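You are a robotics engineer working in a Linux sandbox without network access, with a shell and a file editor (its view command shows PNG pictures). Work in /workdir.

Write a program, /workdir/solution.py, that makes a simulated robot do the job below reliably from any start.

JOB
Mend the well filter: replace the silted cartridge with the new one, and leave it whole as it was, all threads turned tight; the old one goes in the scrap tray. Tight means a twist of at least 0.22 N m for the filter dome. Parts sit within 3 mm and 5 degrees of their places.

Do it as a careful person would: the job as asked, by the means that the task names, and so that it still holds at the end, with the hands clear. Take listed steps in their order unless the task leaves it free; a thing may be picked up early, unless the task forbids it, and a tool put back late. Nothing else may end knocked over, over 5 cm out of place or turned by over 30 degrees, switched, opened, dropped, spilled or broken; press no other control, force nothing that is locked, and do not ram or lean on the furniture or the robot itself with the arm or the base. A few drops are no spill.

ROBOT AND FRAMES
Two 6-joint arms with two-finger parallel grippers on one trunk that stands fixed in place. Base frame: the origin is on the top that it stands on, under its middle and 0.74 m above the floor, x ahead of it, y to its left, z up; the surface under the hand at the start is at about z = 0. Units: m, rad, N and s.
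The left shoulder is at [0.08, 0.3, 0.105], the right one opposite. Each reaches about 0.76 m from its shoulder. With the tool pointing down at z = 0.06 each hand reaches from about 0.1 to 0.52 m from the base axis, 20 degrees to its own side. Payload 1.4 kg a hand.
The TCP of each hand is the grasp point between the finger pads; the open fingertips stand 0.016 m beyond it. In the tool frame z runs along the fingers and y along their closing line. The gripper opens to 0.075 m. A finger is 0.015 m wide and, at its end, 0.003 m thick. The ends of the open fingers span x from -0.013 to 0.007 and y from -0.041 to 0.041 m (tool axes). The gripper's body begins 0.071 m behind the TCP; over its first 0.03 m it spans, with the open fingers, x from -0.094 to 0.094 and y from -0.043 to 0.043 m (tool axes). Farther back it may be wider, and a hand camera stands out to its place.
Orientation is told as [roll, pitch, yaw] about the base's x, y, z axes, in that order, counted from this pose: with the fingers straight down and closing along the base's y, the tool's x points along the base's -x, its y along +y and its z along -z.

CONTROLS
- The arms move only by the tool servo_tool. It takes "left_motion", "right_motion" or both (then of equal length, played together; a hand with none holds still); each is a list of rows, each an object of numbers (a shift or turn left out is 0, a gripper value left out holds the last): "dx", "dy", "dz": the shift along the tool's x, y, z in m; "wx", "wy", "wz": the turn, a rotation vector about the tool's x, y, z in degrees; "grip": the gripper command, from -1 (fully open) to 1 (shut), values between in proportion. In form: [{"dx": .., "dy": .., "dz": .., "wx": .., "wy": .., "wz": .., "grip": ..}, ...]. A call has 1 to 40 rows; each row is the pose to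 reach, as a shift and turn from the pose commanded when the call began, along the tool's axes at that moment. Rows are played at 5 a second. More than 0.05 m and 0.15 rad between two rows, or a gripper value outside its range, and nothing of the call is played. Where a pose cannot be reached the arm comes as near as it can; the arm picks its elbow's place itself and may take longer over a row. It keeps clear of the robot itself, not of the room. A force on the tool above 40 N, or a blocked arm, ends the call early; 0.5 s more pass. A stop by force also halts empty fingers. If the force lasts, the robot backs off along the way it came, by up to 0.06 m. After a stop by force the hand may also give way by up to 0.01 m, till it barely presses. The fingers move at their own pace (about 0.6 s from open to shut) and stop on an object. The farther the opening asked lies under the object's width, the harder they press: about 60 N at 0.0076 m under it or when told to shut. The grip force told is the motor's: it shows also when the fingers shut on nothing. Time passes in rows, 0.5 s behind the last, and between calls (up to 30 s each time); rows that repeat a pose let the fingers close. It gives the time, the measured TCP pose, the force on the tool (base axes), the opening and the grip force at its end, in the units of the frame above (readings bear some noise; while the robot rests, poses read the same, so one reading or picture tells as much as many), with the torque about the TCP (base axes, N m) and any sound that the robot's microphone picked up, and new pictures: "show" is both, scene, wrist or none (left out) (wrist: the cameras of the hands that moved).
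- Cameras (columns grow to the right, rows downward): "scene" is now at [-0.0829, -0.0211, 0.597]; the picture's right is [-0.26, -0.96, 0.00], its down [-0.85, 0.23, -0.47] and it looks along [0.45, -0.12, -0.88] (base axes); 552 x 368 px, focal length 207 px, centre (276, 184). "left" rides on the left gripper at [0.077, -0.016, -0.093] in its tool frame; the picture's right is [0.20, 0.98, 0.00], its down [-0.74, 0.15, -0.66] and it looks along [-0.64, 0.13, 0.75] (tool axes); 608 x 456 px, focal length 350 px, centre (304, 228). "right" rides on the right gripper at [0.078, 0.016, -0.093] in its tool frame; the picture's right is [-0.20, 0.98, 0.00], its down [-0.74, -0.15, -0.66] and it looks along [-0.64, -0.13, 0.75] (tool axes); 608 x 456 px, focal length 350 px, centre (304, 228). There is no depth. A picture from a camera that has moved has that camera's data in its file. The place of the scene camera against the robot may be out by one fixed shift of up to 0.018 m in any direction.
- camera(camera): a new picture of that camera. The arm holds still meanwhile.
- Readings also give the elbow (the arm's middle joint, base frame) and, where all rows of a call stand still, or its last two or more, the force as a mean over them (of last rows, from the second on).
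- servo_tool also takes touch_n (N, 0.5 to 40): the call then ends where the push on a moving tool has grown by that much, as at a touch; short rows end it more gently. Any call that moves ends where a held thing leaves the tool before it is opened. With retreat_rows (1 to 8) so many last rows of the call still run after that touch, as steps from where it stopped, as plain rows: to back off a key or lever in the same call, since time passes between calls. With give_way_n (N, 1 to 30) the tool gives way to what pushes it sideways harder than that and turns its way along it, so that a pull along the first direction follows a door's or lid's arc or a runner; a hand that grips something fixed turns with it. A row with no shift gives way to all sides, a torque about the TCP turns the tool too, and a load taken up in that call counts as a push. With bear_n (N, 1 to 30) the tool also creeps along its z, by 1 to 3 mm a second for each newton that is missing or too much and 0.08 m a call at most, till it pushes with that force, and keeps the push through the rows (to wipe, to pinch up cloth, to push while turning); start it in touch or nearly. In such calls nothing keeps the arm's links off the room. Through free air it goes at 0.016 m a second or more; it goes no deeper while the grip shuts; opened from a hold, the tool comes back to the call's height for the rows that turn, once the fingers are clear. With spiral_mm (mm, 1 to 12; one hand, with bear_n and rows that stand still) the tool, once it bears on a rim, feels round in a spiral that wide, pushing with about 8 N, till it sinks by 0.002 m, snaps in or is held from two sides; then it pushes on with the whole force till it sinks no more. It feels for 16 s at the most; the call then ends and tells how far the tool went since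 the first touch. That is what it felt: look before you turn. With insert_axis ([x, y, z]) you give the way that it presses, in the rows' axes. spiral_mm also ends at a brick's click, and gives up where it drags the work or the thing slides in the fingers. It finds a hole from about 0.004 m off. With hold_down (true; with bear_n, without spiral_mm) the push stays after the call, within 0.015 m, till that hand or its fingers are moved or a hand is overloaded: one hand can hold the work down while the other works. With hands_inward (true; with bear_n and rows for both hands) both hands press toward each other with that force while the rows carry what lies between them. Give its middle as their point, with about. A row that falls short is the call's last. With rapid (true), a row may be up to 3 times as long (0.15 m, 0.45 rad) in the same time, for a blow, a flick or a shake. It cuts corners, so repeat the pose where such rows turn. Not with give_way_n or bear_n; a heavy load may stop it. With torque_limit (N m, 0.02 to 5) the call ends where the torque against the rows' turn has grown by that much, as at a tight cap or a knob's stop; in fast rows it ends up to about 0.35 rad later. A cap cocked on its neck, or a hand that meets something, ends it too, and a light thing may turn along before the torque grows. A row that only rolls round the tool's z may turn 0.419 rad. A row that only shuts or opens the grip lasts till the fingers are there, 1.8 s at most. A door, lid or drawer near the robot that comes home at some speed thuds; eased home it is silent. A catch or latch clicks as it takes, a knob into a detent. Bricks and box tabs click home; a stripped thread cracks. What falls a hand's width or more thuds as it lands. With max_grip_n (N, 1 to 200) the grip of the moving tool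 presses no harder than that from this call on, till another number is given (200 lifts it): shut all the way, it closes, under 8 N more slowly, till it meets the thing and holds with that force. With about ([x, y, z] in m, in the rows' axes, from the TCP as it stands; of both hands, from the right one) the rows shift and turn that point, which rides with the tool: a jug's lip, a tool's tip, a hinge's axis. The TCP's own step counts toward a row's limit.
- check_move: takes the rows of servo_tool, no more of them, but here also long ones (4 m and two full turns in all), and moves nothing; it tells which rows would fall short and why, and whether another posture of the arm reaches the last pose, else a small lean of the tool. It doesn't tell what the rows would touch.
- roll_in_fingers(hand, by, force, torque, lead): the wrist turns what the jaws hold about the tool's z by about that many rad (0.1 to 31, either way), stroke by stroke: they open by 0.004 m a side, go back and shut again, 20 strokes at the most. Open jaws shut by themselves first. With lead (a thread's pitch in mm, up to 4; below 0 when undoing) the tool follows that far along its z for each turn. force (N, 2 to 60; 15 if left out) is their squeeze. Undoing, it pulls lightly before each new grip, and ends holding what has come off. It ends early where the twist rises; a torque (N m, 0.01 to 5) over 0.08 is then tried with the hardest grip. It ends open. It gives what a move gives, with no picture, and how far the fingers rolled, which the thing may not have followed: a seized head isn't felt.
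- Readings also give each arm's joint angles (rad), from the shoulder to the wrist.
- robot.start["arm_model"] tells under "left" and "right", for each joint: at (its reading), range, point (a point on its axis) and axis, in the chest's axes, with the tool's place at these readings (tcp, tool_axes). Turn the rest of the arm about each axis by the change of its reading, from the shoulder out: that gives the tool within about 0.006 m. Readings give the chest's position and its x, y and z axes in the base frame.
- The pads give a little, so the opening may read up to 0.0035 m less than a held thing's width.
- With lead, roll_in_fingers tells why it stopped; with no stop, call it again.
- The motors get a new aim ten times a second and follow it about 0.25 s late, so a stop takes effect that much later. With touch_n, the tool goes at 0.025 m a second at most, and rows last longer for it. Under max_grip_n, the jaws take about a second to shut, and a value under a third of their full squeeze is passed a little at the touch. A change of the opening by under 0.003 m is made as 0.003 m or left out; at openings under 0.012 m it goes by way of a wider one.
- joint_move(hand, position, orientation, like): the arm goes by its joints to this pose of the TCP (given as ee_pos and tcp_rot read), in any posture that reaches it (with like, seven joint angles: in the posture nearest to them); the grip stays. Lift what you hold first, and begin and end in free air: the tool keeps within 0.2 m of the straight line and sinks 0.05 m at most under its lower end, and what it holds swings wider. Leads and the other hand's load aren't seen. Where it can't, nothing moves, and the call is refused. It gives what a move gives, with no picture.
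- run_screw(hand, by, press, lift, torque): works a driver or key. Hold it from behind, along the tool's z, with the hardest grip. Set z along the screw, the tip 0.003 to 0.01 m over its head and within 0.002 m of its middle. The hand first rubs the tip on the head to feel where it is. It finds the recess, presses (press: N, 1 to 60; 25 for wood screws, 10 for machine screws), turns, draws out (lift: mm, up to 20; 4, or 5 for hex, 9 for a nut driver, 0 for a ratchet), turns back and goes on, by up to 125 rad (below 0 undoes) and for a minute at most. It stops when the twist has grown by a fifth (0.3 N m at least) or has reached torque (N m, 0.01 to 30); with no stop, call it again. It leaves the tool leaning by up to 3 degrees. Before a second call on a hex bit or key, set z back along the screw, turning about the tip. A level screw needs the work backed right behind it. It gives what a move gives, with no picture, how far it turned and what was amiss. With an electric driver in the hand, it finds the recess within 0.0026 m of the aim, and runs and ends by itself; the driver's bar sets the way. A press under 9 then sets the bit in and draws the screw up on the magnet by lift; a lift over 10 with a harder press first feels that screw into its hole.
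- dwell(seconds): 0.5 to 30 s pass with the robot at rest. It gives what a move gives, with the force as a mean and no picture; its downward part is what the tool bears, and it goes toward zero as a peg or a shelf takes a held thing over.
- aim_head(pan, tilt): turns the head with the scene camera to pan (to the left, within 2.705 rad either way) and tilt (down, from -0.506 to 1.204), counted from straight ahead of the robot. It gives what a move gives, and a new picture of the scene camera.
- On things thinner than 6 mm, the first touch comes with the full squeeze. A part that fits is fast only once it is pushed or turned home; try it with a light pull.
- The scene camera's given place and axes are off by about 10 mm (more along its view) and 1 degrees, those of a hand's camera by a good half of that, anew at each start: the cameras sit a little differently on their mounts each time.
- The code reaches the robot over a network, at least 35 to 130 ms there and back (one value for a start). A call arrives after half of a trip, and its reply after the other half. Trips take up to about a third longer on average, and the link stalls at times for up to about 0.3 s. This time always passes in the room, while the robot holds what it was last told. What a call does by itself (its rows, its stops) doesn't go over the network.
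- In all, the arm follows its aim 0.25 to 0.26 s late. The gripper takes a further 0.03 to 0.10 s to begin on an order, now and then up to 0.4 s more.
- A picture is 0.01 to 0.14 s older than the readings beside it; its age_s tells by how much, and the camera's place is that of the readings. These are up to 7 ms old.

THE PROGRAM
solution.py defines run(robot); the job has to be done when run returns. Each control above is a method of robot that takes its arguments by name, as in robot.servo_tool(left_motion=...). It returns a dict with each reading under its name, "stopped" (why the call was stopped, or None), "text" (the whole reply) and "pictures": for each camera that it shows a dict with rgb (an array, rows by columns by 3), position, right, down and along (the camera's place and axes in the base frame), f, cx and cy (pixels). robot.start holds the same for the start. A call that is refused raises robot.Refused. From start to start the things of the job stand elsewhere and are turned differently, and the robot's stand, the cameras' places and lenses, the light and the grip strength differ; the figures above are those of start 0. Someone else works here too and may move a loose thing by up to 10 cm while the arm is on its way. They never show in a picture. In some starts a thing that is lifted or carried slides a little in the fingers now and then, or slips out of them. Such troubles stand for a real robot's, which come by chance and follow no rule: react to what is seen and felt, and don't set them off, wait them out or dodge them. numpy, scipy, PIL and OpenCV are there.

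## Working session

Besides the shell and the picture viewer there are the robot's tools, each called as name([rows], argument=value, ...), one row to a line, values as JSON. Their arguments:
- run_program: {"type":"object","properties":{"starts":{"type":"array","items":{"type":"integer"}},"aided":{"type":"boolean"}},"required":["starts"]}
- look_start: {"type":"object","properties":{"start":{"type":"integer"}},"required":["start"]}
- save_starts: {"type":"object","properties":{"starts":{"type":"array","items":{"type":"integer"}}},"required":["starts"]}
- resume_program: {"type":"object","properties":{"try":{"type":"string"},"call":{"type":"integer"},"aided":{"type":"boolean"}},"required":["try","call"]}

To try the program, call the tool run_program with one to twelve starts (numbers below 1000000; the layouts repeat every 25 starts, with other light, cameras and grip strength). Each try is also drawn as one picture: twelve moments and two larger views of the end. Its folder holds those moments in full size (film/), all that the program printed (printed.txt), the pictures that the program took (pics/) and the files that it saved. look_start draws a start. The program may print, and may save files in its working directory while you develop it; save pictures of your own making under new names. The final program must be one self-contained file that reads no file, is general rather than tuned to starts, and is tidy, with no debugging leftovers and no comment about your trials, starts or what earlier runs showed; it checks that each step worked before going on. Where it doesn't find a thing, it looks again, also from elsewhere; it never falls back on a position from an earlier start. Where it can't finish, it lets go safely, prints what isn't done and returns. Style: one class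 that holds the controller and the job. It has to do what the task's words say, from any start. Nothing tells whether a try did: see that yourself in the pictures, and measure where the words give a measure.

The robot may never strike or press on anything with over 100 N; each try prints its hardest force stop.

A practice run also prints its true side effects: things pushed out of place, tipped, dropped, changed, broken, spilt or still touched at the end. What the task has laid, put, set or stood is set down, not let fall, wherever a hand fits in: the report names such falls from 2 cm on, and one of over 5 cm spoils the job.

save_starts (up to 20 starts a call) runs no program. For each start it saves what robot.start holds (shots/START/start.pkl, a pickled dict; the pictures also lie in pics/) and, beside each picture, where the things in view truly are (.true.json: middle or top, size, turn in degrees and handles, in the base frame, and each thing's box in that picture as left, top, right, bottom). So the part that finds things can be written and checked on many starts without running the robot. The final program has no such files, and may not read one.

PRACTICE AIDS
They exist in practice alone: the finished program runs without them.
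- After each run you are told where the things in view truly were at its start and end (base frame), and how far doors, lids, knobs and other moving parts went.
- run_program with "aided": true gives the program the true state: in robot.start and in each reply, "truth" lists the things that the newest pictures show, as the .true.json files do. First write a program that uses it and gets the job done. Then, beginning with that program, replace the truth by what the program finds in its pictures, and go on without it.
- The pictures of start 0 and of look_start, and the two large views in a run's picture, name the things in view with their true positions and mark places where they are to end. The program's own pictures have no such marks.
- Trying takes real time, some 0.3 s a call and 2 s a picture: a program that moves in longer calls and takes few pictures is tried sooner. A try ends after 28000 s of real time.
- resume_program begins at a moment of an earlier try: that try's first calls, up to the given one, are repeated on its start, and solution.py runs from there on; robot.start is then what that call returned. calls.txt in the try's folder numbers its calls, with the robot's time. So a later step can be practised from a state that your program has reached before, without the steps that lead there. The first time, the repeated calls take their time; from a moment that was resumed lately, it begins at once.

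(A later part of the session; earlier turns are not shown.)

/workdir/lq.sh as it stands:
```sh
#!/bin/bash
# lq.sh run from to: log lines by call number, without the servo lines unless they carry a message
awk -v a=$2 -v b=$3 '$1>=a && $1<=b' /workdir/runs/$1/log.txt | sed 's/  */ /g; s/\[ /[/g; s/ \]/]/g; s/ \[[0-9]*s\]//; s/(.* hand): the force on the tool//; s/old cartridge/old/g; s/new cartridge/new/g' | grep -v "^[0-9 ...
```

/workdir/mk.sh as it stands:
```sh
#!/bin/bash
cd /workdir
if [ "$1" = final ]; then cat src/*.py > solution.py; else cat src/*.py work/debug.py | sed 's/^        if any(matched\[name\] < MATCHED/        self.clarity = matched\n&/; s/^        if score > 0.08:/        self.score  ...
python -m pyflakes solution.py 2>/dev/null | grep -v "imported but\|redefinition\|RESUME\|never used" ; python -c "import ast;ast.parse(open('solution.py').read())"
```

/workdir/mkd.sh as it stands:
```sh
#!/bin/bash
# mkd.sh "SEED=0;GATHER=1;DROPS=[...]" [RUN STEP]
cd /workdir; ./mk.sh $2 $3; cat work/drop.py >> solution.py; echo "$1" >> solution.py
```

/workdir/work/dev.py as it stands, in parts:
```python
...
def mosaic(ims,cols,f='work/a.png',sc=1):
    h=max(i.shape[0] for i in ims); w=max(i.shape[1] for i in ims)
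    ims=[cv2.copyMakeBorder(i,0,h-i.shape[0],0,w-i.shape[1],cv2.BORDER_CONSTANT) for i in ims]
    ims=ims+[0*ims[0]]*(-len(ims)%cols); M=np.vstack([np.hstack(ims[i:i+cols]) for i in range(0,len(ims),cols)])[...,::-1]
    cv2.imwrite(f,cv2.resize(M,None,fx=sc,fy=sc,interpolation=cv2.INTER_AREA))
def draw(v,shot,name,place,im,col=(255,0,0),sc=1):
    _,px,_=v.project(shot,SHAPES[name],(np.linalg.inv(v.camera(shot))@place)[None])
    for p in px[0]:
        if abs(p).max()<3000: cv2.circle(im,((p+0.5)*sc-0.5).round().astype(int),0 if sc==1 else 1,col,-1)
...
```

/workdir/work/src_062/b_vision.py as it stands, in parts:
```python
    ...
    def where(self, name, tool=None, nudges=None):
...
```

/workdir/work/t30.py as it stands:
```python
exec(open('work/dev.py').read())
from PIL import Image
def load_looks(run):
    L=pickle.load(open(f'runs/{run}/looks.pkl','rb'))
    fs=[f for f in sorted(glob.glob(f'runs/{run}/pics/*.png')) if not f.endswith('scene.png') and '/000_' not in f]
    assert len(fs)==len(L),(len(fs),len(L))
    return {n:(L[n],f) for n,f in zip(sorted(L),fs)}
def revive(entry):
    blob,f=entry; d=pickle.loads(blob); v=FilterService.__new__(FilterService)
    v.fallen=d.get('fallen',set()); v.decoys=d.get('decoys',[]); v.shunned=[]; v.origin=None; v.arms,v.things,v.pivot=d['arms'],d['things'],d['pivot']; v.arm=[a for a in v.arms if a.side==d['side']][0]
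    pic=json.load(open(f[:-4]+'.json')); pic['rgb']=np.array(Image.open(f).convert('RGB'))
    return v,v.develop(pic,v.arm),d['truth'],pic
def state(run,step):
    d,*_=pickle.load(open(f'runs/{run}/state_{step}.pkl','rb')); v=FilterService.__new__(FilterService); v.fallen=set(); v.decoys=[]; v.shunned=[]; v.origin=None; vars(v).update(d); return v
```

run_program(starts=[225,227,229,230,232,235,237,240,241,243,246,247], aided=true)

```text
start 225: the program ran to its end; ended at 488 s after 282 calls; force stops 0; side effects: none; picture: runs/063_start225/film.png
truly, at the start (base frame, m): new cartridge middle [0.073, -0.091, 0.035], turned -170.0 degrees; wire screen middle [0.25, 0.1, 0.071], turned -90.0 degrees; filter dome middle [0.25, 0.1, 0.102], turned -90.0 degrees; silted cartridge middle [0.25, 0.1, 0.063], turned -90.0 degrees; scrap top [0.27, -0.29, 0.004], turned -90.0 degrees; scrap tray middle [0.27, -0.29, 0.018], turned -90.0 degrees; leaflet middle [0.568, 0.021, 0.133], turned -106.0 degrees; seal grease box middle [0.665, -0.64, 0.028], turned -75.0 degrees
truly, at the end (base frame, m): new cartridge middle [0.25, 0.1, 0.063], turned -175.0 degrees; wire screen middle [0.251, 0.099, 0.071], turned -87.0 degrees; sealing bung middle [0.25, 0.1, 0.106], turned -88.0 degrees; filter dome middle [0.089, 0.063, 0.049], turned -76.0 degrees; silted cartridge middle [0.271, -0.29, 0.039], turned -119.0 degrees; scrap top [0.27, -0.29, 0.004], turned -90.0 degrees; scrap tray middle [0.27, -0.29, 0.018], turned -90.0 degrees; leaflet middle [0.568, 0.021, 0.133], turned -106.0 degrees
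Trying again, because the screen slipped out of the fingers.
calls 282 real 760

start 227: the program ran to its end; ended at 467 s after 266 calls; force stops 0; side effects: none; picture: runs/063_start227/film.png
truly, at the start (base frame, m): new cartridge middle [0.355, -0.348, 0.035], turned 86.0 degrees; wire screen middle [0.212, -0.212, 0.071], turned -45.0 degrees; filter dome middle [0.212, -0.212, 0.102], turned -45.0 degrees; scrap top [0.502, -0.474, 0.004], turned -45.0 degrees; leaflet middle [0.464, -0.139, 0.133], turned -39.0 degrees; scrap tray middle [0.502, -0.474, 0.018], turned -45.0 degrees
truly, at the end (base frame, m): new cartridge middle [0.212, -0.213, 0.063], turned 156.0 degrees; wire screen middle [0.212, -0.214, 0.071], turned -44.0 degrees; sealing bung middle [0.211, -0.213, 0.106], turned -45.0 degrees; filter dome middle [0.142, -0.001, 0.049], turned 74.0 degrees; silted cartridge middle [0.454, -0.455, 0.039], turned -124.0 degrees; leaflet middle [0.464, -0.139, 0.133], turned -39.0 degrees; scrap tray middle [0.502, -0.474, 0.018], turned -45.0 degrees
Trying again, because the screen slipped out of the fingers.
calls 266 real 771

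start 229: the program ran to its end; ended at 1065 s after 569 calls; force stops 0; side effects: wf silted on the floor; wf silted was dropped, not set down; picture: runs/063_start229/film.png
truly, at the start (base frame, m): new cartridge middle [0.334, 0.124, 0.035], turned 77.0 degrees; wire screen middle [0.212, 0.212, 0.071], turned 45.0 degrees; filter dome middle [0.212, 0.212, 0.102], turned 45.0 degrees; scrap top [0.474, 0.502, 0.004], turned 45.0 degrees; scrap tray middle [0.474, 0.502, 0.018], turned 45.0 degrees
truly, at the end (base frame, m): new cartridge middle [0.213, 0.212, 0.063], turned 132.0 degrees; wire screen middle [0.214, 0.212, 0.071], turned 46.0 degrees; sealing bung middle [0.213, 0.212, 0.106], turned 45.0 degrees; filter dome middle [0.228, 0.03, 0.049], turned 120.0 degrees; scrap top [0.474, 0.502, 0.004], turned 45.0 degrees; scrap tray middle [0.474, 0.502, 0.018], turned 45.0 degrees; leaflet middle [-0.015, 0.505, 0.133], turned 48.0 degrees
Trying again, because the old cartridge slipped out of the fingers.
Trying again, because the old cartridge is nowhere to be seen.
Trying again, because the old cartridge is nowhere to be seen.
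Trying again, because the old cartridge is nowhere to be seen.
Trying again, because the old cartridge is nowhere to be seen.
Trying again, because the old cartridge is nowhere to be seen.
Trying again, because the old cartridge is nowhere to be seen.
Trying again, because the old cartridge is nowhere to be seen.
Trying again, because the old cartridge is nowhere to be seen.
Trying again, because the old cartridge is nowhere to be seen.
Stopped, because the old cartridge is nowhere to be seen. Not done: scrap the old cartridge
calls 569 real 1546

start 230: the program ran to its end; ended at 461 s after 260 calls; force stops 0; side effects: none; picture: runs/063_start230/film.png
truly, at the start (base frame, m): new cartridge middle [0.402, -0.3, 0.035], turned 156.0 degrees; wire screen middle [0.247, -0.177, 0.071], turned -45.0 degrees; filter dome middle [0.247, -0.177, 0.102], turned -45.0 degrees; scrap top [0.537, -0.438, 0.004], turned -45.0 degrees; scrap tray middle [0.537, -0.438, 0.018], turned -45.0 degrees; leaflet middle [0.513, 0.016, 0.133], turned -60.0 degrees
truly, at the end (base frame, m): wire screen middle [0.249, -0.176, 0.071], turned -30.0 degrees; sealing bung middle [0.248, -0.176, 0.106], turned -30.0 degrees; filter dome middle [0.173, 0.034, 0.049], turned 69.0 degrees; silted cartridge middle [0.491, -0.421, 0.039], turned -122.0 degrees; scrap tray middle [0.537, -0.438, 0.018], turned -45.0 degrees; leaflet middle [0.513, 0.016, 0.133], turned -60.0 degrees
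Trying again, because the old cartridge slipped out of the fingers.
calls 260 real 736

start 232: the program ran to its end; ended at 473 s after 277 calls; force stops 0; side effects: none; picture: runs/063_start232/film.png
truly, at the start (base frame, m): new cartridge middle [0.256, -0.377, 0.035], turned 35.0 degrees; wire screen middle [0.247, -0.177, 0.071], turned -45.0 degrees; filter dome middle [0.247, -0.177, 0.102], turned -45.0 degrees; scrap tray middle [0.537, -0.438, 0.018], turned -45.0 degrees; leaflet middle [0.612, -0.146, 0.133], turned -45.0 degrees
truly, at the end (base frame, m): wire screen middle [0.249, -0.177, 0.071], turned -44.0 degrees; sealing bung middle [0.248, -0.177, 0.106], turned -49.0 degrees; filter dome middle [0.177, 0.037, 0.049], turned 68.0 degrees; silted cartridge middle [0.492, -0.421, 0.039], turned -91.0 degrees; scrap tray middle [0.537, -0.438, 0.018], turned -45.0 degrees; leaflet middle [0.612, -0.146, 0.133], turned -45.0 degrees
Trying again, because the dome slipped out of the fingers.
Trying again, because the screen slipped out of the fingers.
calls 277 real 792

start 235: the program ran to its end; ended at 977 s after 501 calls; force stops 0; side effects: none; picture: runs/063_start235/film.png
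truly, at the start (base frame, m): new cartridge middle [0.386, -0.152, 0.035], turned -138.0 degrees; wire screen middle [0.283, -0.212, 0.071], turned -45.0 degrees; filter dome middle [0.283, -0.212, 0.102], turned -44.0 degrees; scrap top [0.429, -0.431, 0.004], turned -54.0 degrees; scrap tray middle [0.429, -0.431, 0.018], turned -54.0 degrees; leaflet middle [0.555, -0.002, 0.133], turned -45.0 degrees
truly, at the end (base frame, m): new cartridge middle [0.283, -0.212, 0.063], turned -137.0 degrees; wire screen middle [0.282, -0.213, 0.071], turned 74.0 degrees; sealing bung middle [0.267, -0.213, 0.117], turned 96.0 degrees; filter dome middle [0.212, -0.002, 0.049], turned 65.0 degrees; silted cartridge middle [0.423, -0.463, 0.039], turned -83.0 degrees; scrap top [0.457, -0.431, 0.004], turned -68.0 degrees; scrap tray middle [0.457, -0.431, 0.018], turned -68.0 degrees; leaflet middle [0.555, -0.002, 0.133], turned -45.0 degrees
Trying again, because the screen slipped out of the fingers.
Trying again, because the bung isn't where it was set down.
Trying again, because no hand can take the bung where it has to go.
Trying again, because no hand can take the bung where it has to go.
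Trying again, because no hand can get at the bung.
Trying again, because no hand can get at the bung.
Stopped, because the bung couldn't be taken. Not done: refit the bung, <lambda>, <lambda>, scrap the old cartridge
calls 501 real 1454

start 237: the program ran to its end; ended at 484 s after 263 calls; force stops 0; side effects: none; picture: runs/063_start237/film.png
truly, at the start (base frame, m): new cartridge middle [0.414, -0.323, 0.035], turned 115.0 degrees; wire screen middle [0.247, -0.177, 0.071], turned -45.0 degrees; filter dome middle [0.247, -0.177, 0.102], turned -45.0 degrees; scrap tray middle [0.537, -0.438, 0.018], turned -45.0 degrees; leaflet middle [0.607, -0.177, 0.133], turned -58.0 degrees
truly, at the end (base frame, m): new cartridge middle [0.248, -0.177, 0.063], turned 156.0 degrees; wire screen middle [0.249, -0.177, 0.071], turned -38.0 degrees; sealing bung middle [0.249, -0.177, 0.106], turned -35.0 degrees; filter dome middle [0.275, -0.008, 0.049], turned 58.0 degrees; silted cartridge middle [0.489, -0.42, 0.039], turned -95.0 degrees; scrap tray middle [0.537, -0.438, 0.018], turned -45.0 degrees; leaflet middle [0.607, -0.177, 0.133], turned -58.0 degrees
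Trying again, because the screen slipped out of the fingers.
calls 263 real 776

start 240: the program ran to its end; ended at 486 s after 283 calls; force stops 0; side effects: none; picture: runs/063_start240/film.png
truly, at the start (base frame, m): new cartridge middle [0.319, 0.386, 0.035], turned 40.0 degrees; wire screen middle [0.389, 0.318, 0.071], turned -135.0 degrees; sealing bung middle [0.389, 0.318, 0.106], turned -135.0 degrees; filter dome middle [0.389, 0.318, 0.102], turned -135.0 degrees; silted cartridge middle [0.389, 0.318, 0.063], turned -135.0 degrees; scrap top [0.214, 0.1, 0.004], turned 126.0 degrees; scrap tray middle [0.214, 0.1, 0.018], turned 126.0 degrees; leaflet middle [0.569, 0.02, 0.133], turned -148.0 degrees; seal grease box middle [0.159, -0.499, 0.028], turned -120.0 degrees
truly, at the end (base frame, m): new cartridge middle [0.389, 0.318, 0.063], turned 71.0 degrees; wire screen middle [0.389, 0.317, 0.071], turned -134.0 degrees; sealing bung middle [0.39, 0.317, 0.106], turned -134.0 degrees; filter dome middle [0.488, 0.222, 0.049], turned -9.0 degrees; silted cartridge middle [0.213, 0.101, 0.039], turned 175.0 degrees; leaflet middle [0.569, 0.02, 0.133], turned -148.0 degrees; scrap tray middle [0.214, 0.1, 0.018], turned 126.0 degrees; seal grease box middle [0.159, -0.499, 0.028], turned -120.0 degrees
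Trying again, because the old cartridge slipped out of the fingers.
calls 283 real 788

start 241: the program ran to its end; ended at 472 s after 276 calls; force stops 0; side effects: none; picture: runs/063_start241/film.png
truly, at the start (base frame, m): new cartridge middle [0.224, -0.141, 0.035], turned 113.0 degrees; wire screen middle [0.25, 0.1, 0.071], turned -90.0 degrees; filter dome middle [0.25, 0.1, 0.102], turned -90.0 degrees; scrap top [0.27, -0.29, 0.004], turned -90.0 degrees; scrap tray middle [0.27, -0.29, 0.018], turned -90.0 degrees; leaflet middle [0.598, 0.035, 0.133], turned -99.0 degrees; seal grease box middle [0.665, -0.64, 0.028], turned -75.0 degrees
truly, at the end (base frame, m): new cartridge middle [0.25, 0.1, 0.063], turned 132.0 degrees; wire screen middle [0.25, 0.1, 0.071], turned -88.0 degrees; sealing bung middle [0.25, 0.1, 0.106], turned -93.0 degrees; filter dome middle [0.109, 0.062, 0.049], turned -76.0 degrees; silted cartridge middle [0.268, -0.29, 0.039], turned -120.0 degrees; scrap top [0.27, -0.29, 0.004], turned -90.0 degrees; scrap tray middle [0.27, -0.29, 0.018], turned -90.0 degrees; leaflet middle [0.598, 0.035, 0.133], turned -99.0 degrees
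Trying again, because the screen slipped out of the fingers.
calls 276 real 785

start 243: the program ran to its end; ended at 786 s after 420 calls; force stops 0; side effects: none; picture: runs/063_start243/film.png
truly, at the start (base frame, m): new cartridge middle [0.497, -0.208, 0.035], turned 24.0 degrees; wire screen middle [0.247, -0.177, 0.071], turned -45.0 degrees; filter dome middle [0.247, -0.177, 0.102], turned -45.0 degrees; scrap tray middle [0.537, -0.438, 0.018], turned -45.0 degrees; leaflet middle [0.521, 0.027, 0.133], turned -37.0 degrees
truly, at the end (base frame, m): new cartridge middle [0.248, -0.176, 0.063], turned 13.0 degrees; wire screen middle [0.248, -0.175, 0.071], turned -46.0 degrees; sealing bung middle [0.247, -0.177, 0.106], turned -46.0 degrees; filter dome middle [0.232, -0.349, 0.049], turned -19.0 degrees; silted cartridge middle [0.49, -0.439, 0.027], turned 71.0 degrees; leaflet middle [0.521, 0.027, 0.133], turned -37.0 degrees; scrap tray middle [0.535, -0.445, 0.018], turned -43.0 degrees
Trying again, because the old cartridge slipped out of the fingers.
Trying again, because no hand can take the old cartridge where it has to go.
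Trying again, because no hand can take the old cartridge where it has to go.
Trying again, because there is no clear way for the arm.
Trying again, because there is no clear way for the arm.
Trying again, because a pose is out of the arm's reach.
calls 420 real 1160

start 246: the program ran to its end; ended at 504 s after 278 calls; force stops 0; side effects: none; picture: runs/063_start246/film.png
truly, at the start (base frame, m): new cartridge middle [0.124, -0.012, 0.035], turned 46.0 degrees; wire screen middle [0.25, 0.1, 0.071], turned -90.0 degrees; filter dome middle [0.25, 0.1, 0.102], turned -90.0 degrees; scrap top [0.27, -0.29, 0.004], turned -90.0 degrees; scrap tray middle [0.27, -0.29, 0.018], turned -90.0 degrees; leaflet middle [0.536, 0.077, 0.133], turned -85.0 degrees; seal grease box middle [0.665, -0.64, 0.028], turned -75.0 degrees
truly, at the end (base frame, m): new cartridge middle [0.25, 0.101, 0.063], turned 34.0 degrees; wire screen middle [0.25, 0.101, 0.071], turned -96.0 degrees; sealing bung middle [0.25, 0.101, 0.106], turned -96.0 degrees; filter dome middle [0.346, 0.401, 0.049], turned 18.0 degrees; silted cartridge middle [0.269, -0.29, 0.039], turned 178.0 degrees; scrap top [0.27, -0.29, 0.004], turned -90.0 degrees; scrap tray middle [0.27, -0.29, 0.018], turned -90.0 degrees; leaflet middle [0.536, 0.077, 0.133], turned -85.0 degrees
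Trying again, because the new cartridge slipped out of the fingers.
calls 278 real 766

start 247: the program ran to its end; ended at 767 s after 282 calls; force stops 0; side effects: none; picture: runs/063_start247/film.png
truly, at the start (base frame, m): new cartridge middle [0.324, 0.051, 0.035], turned 137.0 degrees; wire screen middle [0.2, 0.15, 0.071], turned -90.0 degrees; filter dome middle [0.2, 0.15, 0.102], turned -90.0 degrees; scrap top [0.22, -0.24, 0.004], turned -90.0 degrees; leaflet middle [0.517, 0.148, 0.133], turned -79.0 degrees; scrap tray middle [0.22, -0.24, 0.018], turned -90.0 degrees; seal grease box middle [0.615, -0.59, 0.028], turned -75.0 degrees
truly, at the end (base frame, m): new cartridge middle [0.323, 0.049, 0.035], turned 137.0 degrees; wire screen middle [0.366, 0.139, 0.029], turned 64.0 degrees; sealing bung middle [0.387, 0.236, 0.018], turned -144.0 degrees; filter dome middle [0.178, 0.508, 0.049], turned 64.0 degrees; silted cartridge middle [0.199, 0.15, 0.063], turned -89.0 degrees; scrap top [0.22, -0.24, 0.004], turned -90.0 degrees; leaflet middle [0.517, 0.148, 0.133], turned -79.0 degrees; scrap tray middle [0.22, -0.24, 0.018], turned -90.0 degrees; seal grease box middle [0.615, -0.59, 0.028], turned -75.0 degrees
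Trying again, because the screen slipped out of the fingers.
Trying again, because the screen can't be made out.
Trying again, because no hand can get at the screen.
Trying again, because no hand can get at the screen.
Trying again, because there is no clear way for the arm.
Stopped, because no hand can get at the screen. Not done: set the screen aside, take out the old cartridge, fit the new cartridge, refit the screen, refit the bung, <lambda>, <lambda>, scrap the old cartridge
calls 282 real 1203
```

```bash
cd /workdir; grep -n "=====" runs/063_start235/log.txt | tail -5; n=$(grep "===== refit_the_bung" runs/063_start235/log.txt | cut -d' ' -f1); awk -v a=$n -v b=$((n+62)) '$1>=a && $1<=b' runs/063_start235/log.txt | sed 's/  */ /g; s/\[ /[/g; s/ \[[0-9]*s\]//' | grep -v "search" | cut -c1-175 | head -90
```

```text
164:116 ===== set_the_screen_aside
208:147 ===== take_out_the_old_cartridge
257:179 ===== fit_the_new_cartridge
301:211 ===== refit_the_screen
461:313 ===== refit_the_bung
313 fit True {'filter': 0.93, 'screen': 0.82} tool [-0.4 0.1 -0.3] moved [-1.2 -1.5 1.1] err[-1.1 -0.6 0.6] tilt 0.2/0
313 ===== refit_the_bung
314 fit False {'filter': 0.32, 'bung': 0.07} tool [0. 0. 0.] moved [0. 0. 0.] err[-99.7 -160.8 89. ] tilt 0.0/131
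315 t=540 r n=10 [-19.6 -25.7 158.3] yaw 55 tilt 10.1 F [-4 0 -4] Mz -0.08 w 0.0749 
316 fit False {'filter': 0.92, 'bung': 0.17} tool [0. 0. 0.] moved [0. 0. 0.] err[-99.7 -160.8 89. ] tilt 0.0/131
317 t=544 r n=15 [-28.1 0.8 160. ] yaw -2 tilt 10.2 F [-1 -2 -1] Mz 0.07 w 0.0749 
318 fit False {'filter': 0.93, 'bung': 0.11} tool [0. 0. 0.] moved [0. 0. 0.] err[-99.7 -160.8 89. ] tilt 0.0/131
318 FIND bung
319 TRACK_DOWN bung
320 t=549 r n=11 [21.9 95. 140.3] yaw 40 tilt 8.5 F [5 3 2] Mz -0.04 w 0.0749 
321 study bung True [0.51, 0.38, 0.51] [98.2 160. 17.5] axis [2.6 -6. 7.5] err[-1.2 -1.4 1.2] tilt 41.0/131
321 TAKE bung @[280.8 -190.8 89. ]
321 plan -> (right 0.349 -1.170)
322 t=556 r n=24 [91.3 178.5 94.1] yaw -67 tilt 20.9 F [-1 0 2] Mz 0.03 w 0.0749 
323 study bung True [0.56, 0.38, 0.57] [100.3 161.2 17.5] axis [3.3 -5.7 7.5] err[1. -0.2 1.2] tilt 41.0/131
324 t=558 r n=2 [104.1 152.3 73.9] yaw -61 tilt 21.1 F [-8 -2 -2] Mz -0.05 w 0.0749 
324 GRASP bung @[386.5 -38.8 34. ]
325 t=560 r n=7 touch_n=10 [106.7 152.3 53.2] yaw -59 tilt 21.2 F [-2 0 3] Mz -0.08 w 0.0749 
326 t=562 r n=7 touch_n=10 [105.7 152.3 35.9] yaw -60 tilt 20.9 F [0 0 2] Mz 0.06 w 0.0749 
327 t=562 r n=1 [105.5 151.4 32.6] yaw -60 tilt 21.0 F [-2 -1 2] Mz 0.06 w 0.0749 
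328 t=563 r n=2 [105.1 151.8 32.6] yaw -60 tilt 21.0 F [2 0 0] Mz 0.03 w 0.0749 
329 t=564 r n=2 [105. 152.1 32.6] yaw -60 tilt 20.9 F [8 2 -1] Mz 0.11 w 0.0749 
330 t=565 r n=2 [105.8 152.1 32.8] yaw -60 tilt 20.9 F [0 0 -3] Mz 0.05 w 0.0749 
331 t=568 r n=4 max_grip_n=40 [108.2 153.4 35.5] yaw -60 tilt 21.2 F [-3 0 0] Mz -0.04 w 0.0182 
331 LIFT bung @[375.8 -20.5 5.4] None
332 t=569 r n=3 [105.5 152.4 42.9] yaw -60 tilt 21.4 F [0 1 -4] Mz 0.01 w 0.0182 
333 t=571 r n=4 [108.3 153.6 52.6] yaw -60 tilt 21.2 F [2 0 -4] Mz -0.02 w 0.0182 
334 t=572 r n=3 [107.9 153.7 59.3] yaw -60 tilt 21.2 F [2 1 -3] Mz 0.02 w 0.0182 
334 INSERT bung @[280.8 -190.8 89. ]
334 BRING bung @[280.8 -190.8 89. ]
335 inhand bung 0.16 slid [-7. 0.5 14.8] 3.5 was err[-2.3 -6.9 2. ] tilt 41.0/131 now err[-1.3 -7.1 -13.8] tilt 44.5/131
336 t=579 r n=27 [-16.6 -7.6 159.8] yaw 26 tilt 23.3 F [4 1 3] Mz 0.0 w 0.0182 
337 inhand bung 0.22 slid [-0. -0. 0.5] 0.0 was err[13.4 1.4 -5.4] tilt 0.7/169 now err[13.6 1.5 -5.9] tilt 0.7/169
337 bring -> (0.459 shot)
337 LOWER bung @[280.8 -190.8 89. ] 0.459
338 t=581 r n=2 [-15.5 -4.7 156.1] yaw 27 tilt 23.4 F [1 -1 2] Mz -0.01 w 0.0182 
339 t=582 r n=2 [-14.7 -4.7 155.5] yaw 26 tilt 23.5 F [1 0 2] Mz -0.01 w 0.0182 
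340 t=582 r n=2 [-16.7 -5. 155.3] yaw 26 tilt 23.8 F [3 2 2] Mz 0.06 w 0.0182 
341 t=584 r n=2 [-16.7 -5. 155.3] yaw 26 tilt 23.7 F [1 0 1] Mz 0.06 w 0.0182 
342 t=584 r n=2 [-16.4 -5.2 155.2] yaw 26 tilt 23.7 F [-3 -1 -4] Mz 0.03 w 0.0182 
343 t=586 r n=4 touch_n=10 [-16.1 -5.9 148. ] yaw 26 tilt 23.6 F [3 2 3] Mz 0.05 w 0.0182 
344 t=587 r n=4 touch_n=10 [-12. -2.5 142.5] yaw 26 tilt 25.4 F [-3 -1 -1] Mz 0.02 w 0.0179 stopped in row 4 (right hand): the force on the tool changed by as much as was aske
345 t=588 r n=3 bear_n=8 [-7. 1. 140.7] yaw 26 tilt 26.6 F [0 0 11] Mz 0.06 w 0.0179 
345 bear -> 0.002
346 t=605 r n=3 bear_n=8 spiral_mm=7 [-8. 8.5 132.9] yaw 26 tilt 29.3 F [-2 -1 10] Mz 0.0 w 0.0176 the right tool went since the first touch: [0.0002, 0.0053, -0.0051]
346 bear -> 0.008
346 LET_GO bung @[280.8 -190.8 89. ] filter
347 t=607 r n=2 [-26.2 7.3 124.1] yaw 26 tilt 24.5 F [3 0 2] Mz 0.02 w 0.0749 
348 t=609 r n=7 [-26.8 6.7 143.4] yaw 26 tilt 24.0 F [-3 0 -4] Mz -0.06 w 0.0749 
349 t=611 r n=7 [-24.6 7.1 163.5] yaw 26 tilt 24.7 F [-3 0 -4] Mz -0.06 w 0.0749 
350 t=612 r n=2 [-47.5 -8.5 186.8] yaw 26 tilt 25.1 F [-1 2 -4] Mz -0.08 w 0.0749 
351 fit False {'filter': 0.89, 'bung': 0.35} tool [0. 0. 0.] moved [0. 0. 0.] err[16. 1.1 -11. ] tilt 0.0/123
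352 t=614 r n=10 [-39. -32.3 193.2] yaw 55 tilt 23.5 F [-1 1 -3] Mz -0.09 w 0.0749 
353 fit False {'filter': 0.78, 'bung': 0.2} tool [0. 0. 0.] moved [0. 0. 0.] err[16. 1.1 -11. ] tilt 0.0/123
354 t=618 r n=16 [-47.2 22.2 199.4] yaw -3 tilt 25.1 F [-1 -2 -4] Mz 0.09 w 0.0749 
355 fit False {'filter': 0.9, 'bung': 0.33} tool [0. 0. 0.] moved [0. 0. 0.] err[16. 1.1 -11. ] tilt 0.0/123
355 RECOVER bung
355 FREE_HAND
356 t=619 r n=2 [-47.1 22.2 199.4] yaw -3 tilt 25.1 F [-2 -1 -3] Mz 0.08 w 0.0749 
357 t=620 r n=1 [-47.4 22.2 200.3] yaw -3 tilt 25.2 F [0 -2 -5] Mz 0.09 w 0.0749 
357 RETIRE
358 t=623 r n=11 [68.9 -114.1 198.3] yaw 0 tilt 15.6 F [-5 2 -5] Mz -0.07 w 0.0749 
358 TAKE bung @[280.8 -190.8 89. ]
358 plan -> (right 0.175 0.459)
359 t=627 r n=9 [-32.4 -9.6 190.5] yaw 26 tilt 11.1 F [4 2 3] Mz -0.03 w 0.0749 
360 fit False {'filter': 0.93, 'bung': 0.39} tool [0. 0. 0.] moved [0. 0. 0.] err[16. 1.1 -11. ] tilt 0.0/123
361 t=630 r n=10 [-19.8 -24.2 200. ] yaw 55 tilt 13.2 F [0 2 1] Mz -0.05 w 0.0749 
362 fit False {'filter': 0.79, 'bung': 0.27} tool [0. 0. 0.] moved [0. 0. 0.] err[16. 1.1 -11. ] tilt 0.0/123
363 t=634 r n=15 [-34.7 6.9 202.4] yaw -2 tilt 11.4 F [-2 -2 -2] Mz 0.01 w 0.0749 
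364 fit False {'filter': 0.88, 'bung': 0.35} tool [0. 0. 0.] moved [0. 0. 0.] err[16. 1.1 -11. ] tilt 0.0/123
364 FIND bung
366 t=638 r n=10 [-0.5 -115.6 206.4] yaw -0 tilt 16.1 F [2 1 2] Mz -0.08 w 0.0749 
369 t=644 r n=14 [-141. 98.7 223.8] yaw 66 tilt 21.3 F [0 1 -1] Mz 0.04 w 0.0749 
370 RECOVER bung
370 FREE_HAND
371 t=646 r n=2 [-141.1 98.7 223.9] yaw 66 tilt 21.3 F [0 1 0] Mz 0.0 w 0.0749 
372 t=646 r n=1 [-141.1 98.7 223.9] yaw 66 tilt 21.3 F [1 0 -1] Mz 0.02 w 0.0749 
372 RETIRE
373 t=650 r n=17 [65.2 -115.4 192.4] yaw 1 tilt 14.8 F [4 0 3] Mz -0.02 w 0.0749 
373 TRACK_DOWN bung
373 travel -> False
373 RETIRE
374 t=661 r n=6 [71. -108.6 209.8] yaw -0 tilt 16.7 F [1 0 0] Mz 0.07 w 0.0749 
374 CALIBRATE
374 BACK_OFF
375 t=662 l n=5 [-10.6 490.9 210.9] yaw 0 tilt 16.9 F [0 -1 -4] Mz 0.06 w 0.0749 
```

```bash
cd /workdir; n=$(grep "RECOVER" runs/063_start247/log.txt | head -1 | cut -d' ' -f1); ./lq.sh 063_start247 $n 290 150 | grep -v "search\|FREE_HAND\|RETIRE" | head -70
```

```text
126 t=251 l n=6 [60.6 38.4 160.1] yaw -29 tilt 10.3 F [-4 2 -4] Mz -0.07 w 0.0748 <scre err[-116.2 20.5 110.1] tilt 0.1/90> heard: thud
126 RECOVER screen
129 TRACK_DOWN screen
131 fit False {'filter': 0.9, 'screen': 0.27, 'bung': 0.0} tool [0. 0. 0.] moved [0. 0. 0.] err[-71.4 -12.4 2.5] tilt 0.0/90
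131 study screen False [0.02, 0.12, 0.18] [161.7 150.7 28.2] axis [9.6 2.9 0.] err[21.1 200.5 0.2] tilt 90.0/90
133 fit False {'filter': 0.88, 'screen': 0.12, 'bung': 0.0} tool [0. 0. 0.] moved [0. 0. 0.] err[-28.4 213.6 2.5] tilt 0.0/90
133 study screen False [0.03, 0.1, 0.15] [77.8 -9.8 28.2] axis [-9.2 3.9 0.] err[-63.8 40. 0.2] tilt 90.0/90
135 fit False {'filter': 0.89, 'screen': 0.29, 'bung': 0.04} tool [0. 0. 0.] moved [0. 0. 0.] err[-213.4 109.6 2.5] tilt 0.0/90
135 study screen True [0.01, 0.22, 0.3] [140.9 -50.8 28.2] axis [8.6 -5. 0.] err[0.2 -1.4 0.2] tilt 90.0/90
136 parking -> @[310.2 176.3 0.]
136 ROLL_OUT screen
143 TRACK_DOWN screen
145 study screen True [0.28, 0.13, 0.28] [154.6 -28.1 28.2] axis [-8.9 4.7 -0.] err[-0.9 0.7 -0.8] tilt 90.0/90
145 ROLL_OUT screen
152 TRACK_DOWN screen
154 study screen False [0.04, 0.14, 0.17] [203.8 83.5 28.2] axis [-9.2 4. 0.] err[37.3 94.3 -0.8] tilt 90.0/90
156 study screen False [0.05, 0.12, 0.17] [170.7 132.3 28.2] axis [7.3 6.8 0.] err[5.1 143.2 -0.8] tilt 90.0/90
158 study screen False [0.05, 0.1, 0.18] [170.1 -20.4 28.2] axis [-9.9 1.2 0.] err[3.6 -9.8 -0.8] tilt 90.0/90
158 FIND screen
161 study screen False [0.12, 0.09, 0.11] [267.5 -177. 28.2] axis [3.8 -9.2 0.] err[101.7 -166.9 -0.8] tilt 90.0/90
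163 study screen False [0.16, 0.06, 0.13] [268.5 -183.2 28.2] axis [2.5 -9.7 0.] err[102.6 -173.1 -0.8] tilt 90.0/90
165 study screen False [0.01, 0.08, 0.1] [225.4 -143. 28.2] axis [9.4 -3.4 0.] err[59.9 -132.6 -0.8] tilt 90.0/90
165 FIND screen
168 study screen False [0.05, 0.04, 0.09] [-9.6 305.3 28.2] axis [-1. 10. 0.] err[-175.7 316.4 -0.8] tilt 90.0/90
170 study screen False [0.04, 0.05, 0.13] [-140.8 394. 28.2] axis [-7.8 6.3 0.] err[-307.2 404.9 -0.8] tilt 90.0/90
172 study screen False [0.06, 0.05, 0.11] [-13.4 435.3 28.2] axis [-0.5 10. 0.] err[-179.5 446.4 -0.8] tilt 90.0/90
172 FIND screen
174 CALIBRATE
174 BACK_OFF
177 fit True {'finger': 0.91} tool [0. -0. -0.] moved 
177 fit True {'filter': 0.87} tool [-2. 9.2 -5.5] moved [0. 0. 0.] 
179 fit True {'filter': 0.79} tool [0.8 0.6 1.2] moved [0. 0. 0.] 
181 fit True {'filter': 0.76} tool [0.5 0.1 -0.2] moved [0. 0. 0.] 
183 fit True {'filter': 0.82} tool [0.3 -1. -0.9] moved [0. 0. 0.] 
183 travel -> False
185 fit True {'filter': 0.9} tool [1.3 -0.3 -0.7] moved [0. 0. 0.] 
187 fit True {'filter': 0.79} tool [-1.6 0.2 -0.2] moved [0. 0. 0.] 
190 study screen False [0.03, 0.1, 0.16] [176.2 -827.3 28.2] axis [4.5 8.9 0.] err[10.3 -816.3 -0.8] tilt 90.0/90
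192 study screen False [0.03, 0.09, 0.1] [241.8 -866.5 28.2] axis [10. 0.4 0.] err[76.3 -855.9 -0.8] tilt 90.0/90
194 study screen False [0.07, 0.05, 0.15] [208.3 -862.5 28.2] axis [-10. -0.4 0.] err[41.8 -852. -0.8] tilt 90.0/90
194 FIND screen
197 study screen False [0.01, 0.23, 0.22] [386.6 -768. 30.] axis [0. 0. 10.] err[220.6 -757.4 1.5] tilt 0.0/90
199 study screen False [0.06, 0.13, 0.17] [402.9 -737.5 28.2] axis [10. 0.8 0.] err[237.4 -726.9 -0.8] tilt 90.0/90
201 study screen False [0.04, 0.2, 0.15] [398.7 -776.3 30.] axis [0. 0. 10.] err[232.7 -765.7 1.5] tilt 0.0/90
201 FIND screen
204 study screen False [0.04, 0.08, 0.03] [137.2 -785.7 30.] axis [0. 0. 10.] err[-28.9 -775.1 1.5] tilt 0.0/90
206 study screen False [0.04, 0.1, 0.16] [123.7 -794.5 28.2] axis [-0.1 10. 0.] err[-42.3 -783.4 -0.8] tilt 90.0/90
208 study screen False [0.07, 0.07, 0.13] [-21.7 -866.7 28.2] axis [-10. -0. 0.] err[-188.2 -856.1 -0.8] tilt 90.0/90
208 FIND screen
209 RECOVER screen
212 TRACK_DOWN screen
214 study screen False [0.03, 0.11, 0.22] [269.5 -194. 28.2] axis [2.4 -9.7 0.] err[103.6 -183.9 -0.8] tilt 90.0/90
216 study screen False [0.07, 0.1, 0.17] [151.6 -31. 28.2] axis [9.8 2. 0.] err[-14. -20.3 -0.8] tilt 90.0/90
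218 study screen False [0.18, 0.08, 0.17] [181.1 -101.7 28.2] axis [-10. 0.7 0.] err[14.6 -91.1 -0.8] tilt 90.0/90
218 FIND screen
223 study screen True [0.15, 0.26, 0.23] [385.9 -771.8 30.] axis [0. 0. 10.] err[219.9 -761.2 1.5] tilt 0.0/90
224 parking -> @[130.7 -24.2 0.]
224 HALFWAY screen
225 parking -> @[130.7 -24.2 0.]
225 RECOVER screen
228 TRACK_DOWN screen
228 FIND screen
231 study screen False [0.11, 0.15, 0.11] [236.3 -212.7 30.] axis [0. 0. 10.] err[70.3 -202.1 1.5] tilt 0.0/90
233 study screen False [0.11, 0.07, 0.11] [138.9 -121. 28.2] axis [-9.5 3.2 0.] err[-27.6 -110.3 -0.8] tilt 90.0/90
235 study screen False [0.2, 0.1, 0.22] [267.1 -194.2 28.2] axis [1.4 -9.9 0.] err[101.1 -184.1 -0.8] tilt 90.0/90
235 FIND screen
238 study screen False [0.03, 0.11, 0.12] [189.2 -10. 28.2] axis [10. -0.8 0.] err[23.7 0.5 -0.8] tilt 90.0/90
240 study screen False [0.09, 0.11, 0.14] [157.9 -31.5 28.2] axis [9.9 1.4 0.] err[-7.7 -20.9 -0.8] tilt 90.0/90
242 study screen False [0.18, 0.11, 0.15] [180.8 -102.7 28.2] axis [-10. 0.9 0.] err[14.2 -92. -0.8] tilt 90.0/90
242 FIND screen
```

```bash
cd /workdir; cat > work/t122.py <<'E'
exec(open('work/t30.py').read())
ims=[cv2.imread(f'runs/063_start247/study0{n}.jpg')[...,::-1] for n in (131,145,154,158)]
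L=load_looks('063_start235')
for n in (335,337):
    v,shot,truth,pic=revive(L[n]); im=(255*(pic['rgb']/255.)**0.7).astype(np.uint8); draw(v,shot,'bung',v.where('bung'),im); ims.append(im)
mosaic(ims,3,sc=0.8)
E
python work/t122.py
```

```text
(no output)
```

View /workdir/work/a.png

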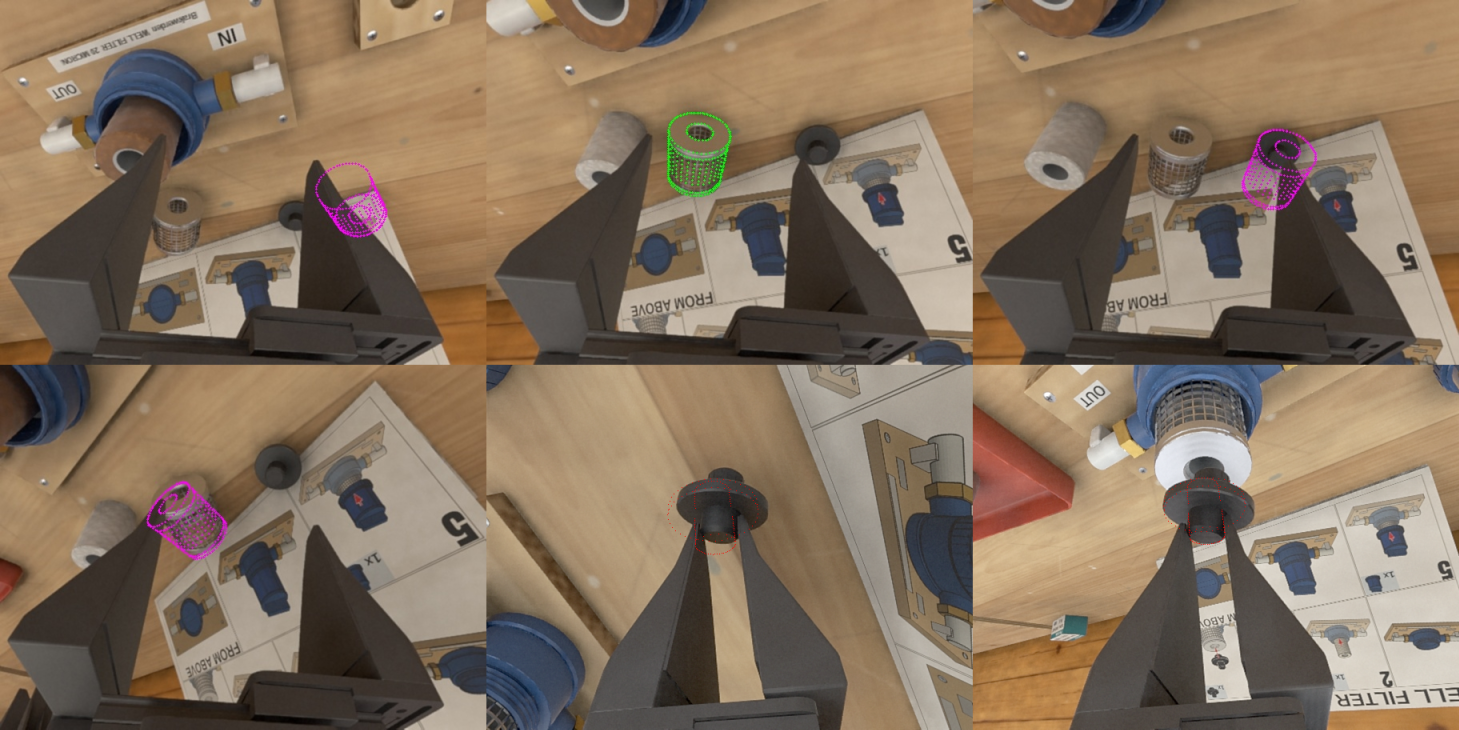

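```bash
cd /workdir; ./mkd.sh "SEED=11;GATHER=0;LAST='refit_the_dome';DROPS=[['dome'],['skip dome','dome']]"
```

```text
(no output)
```

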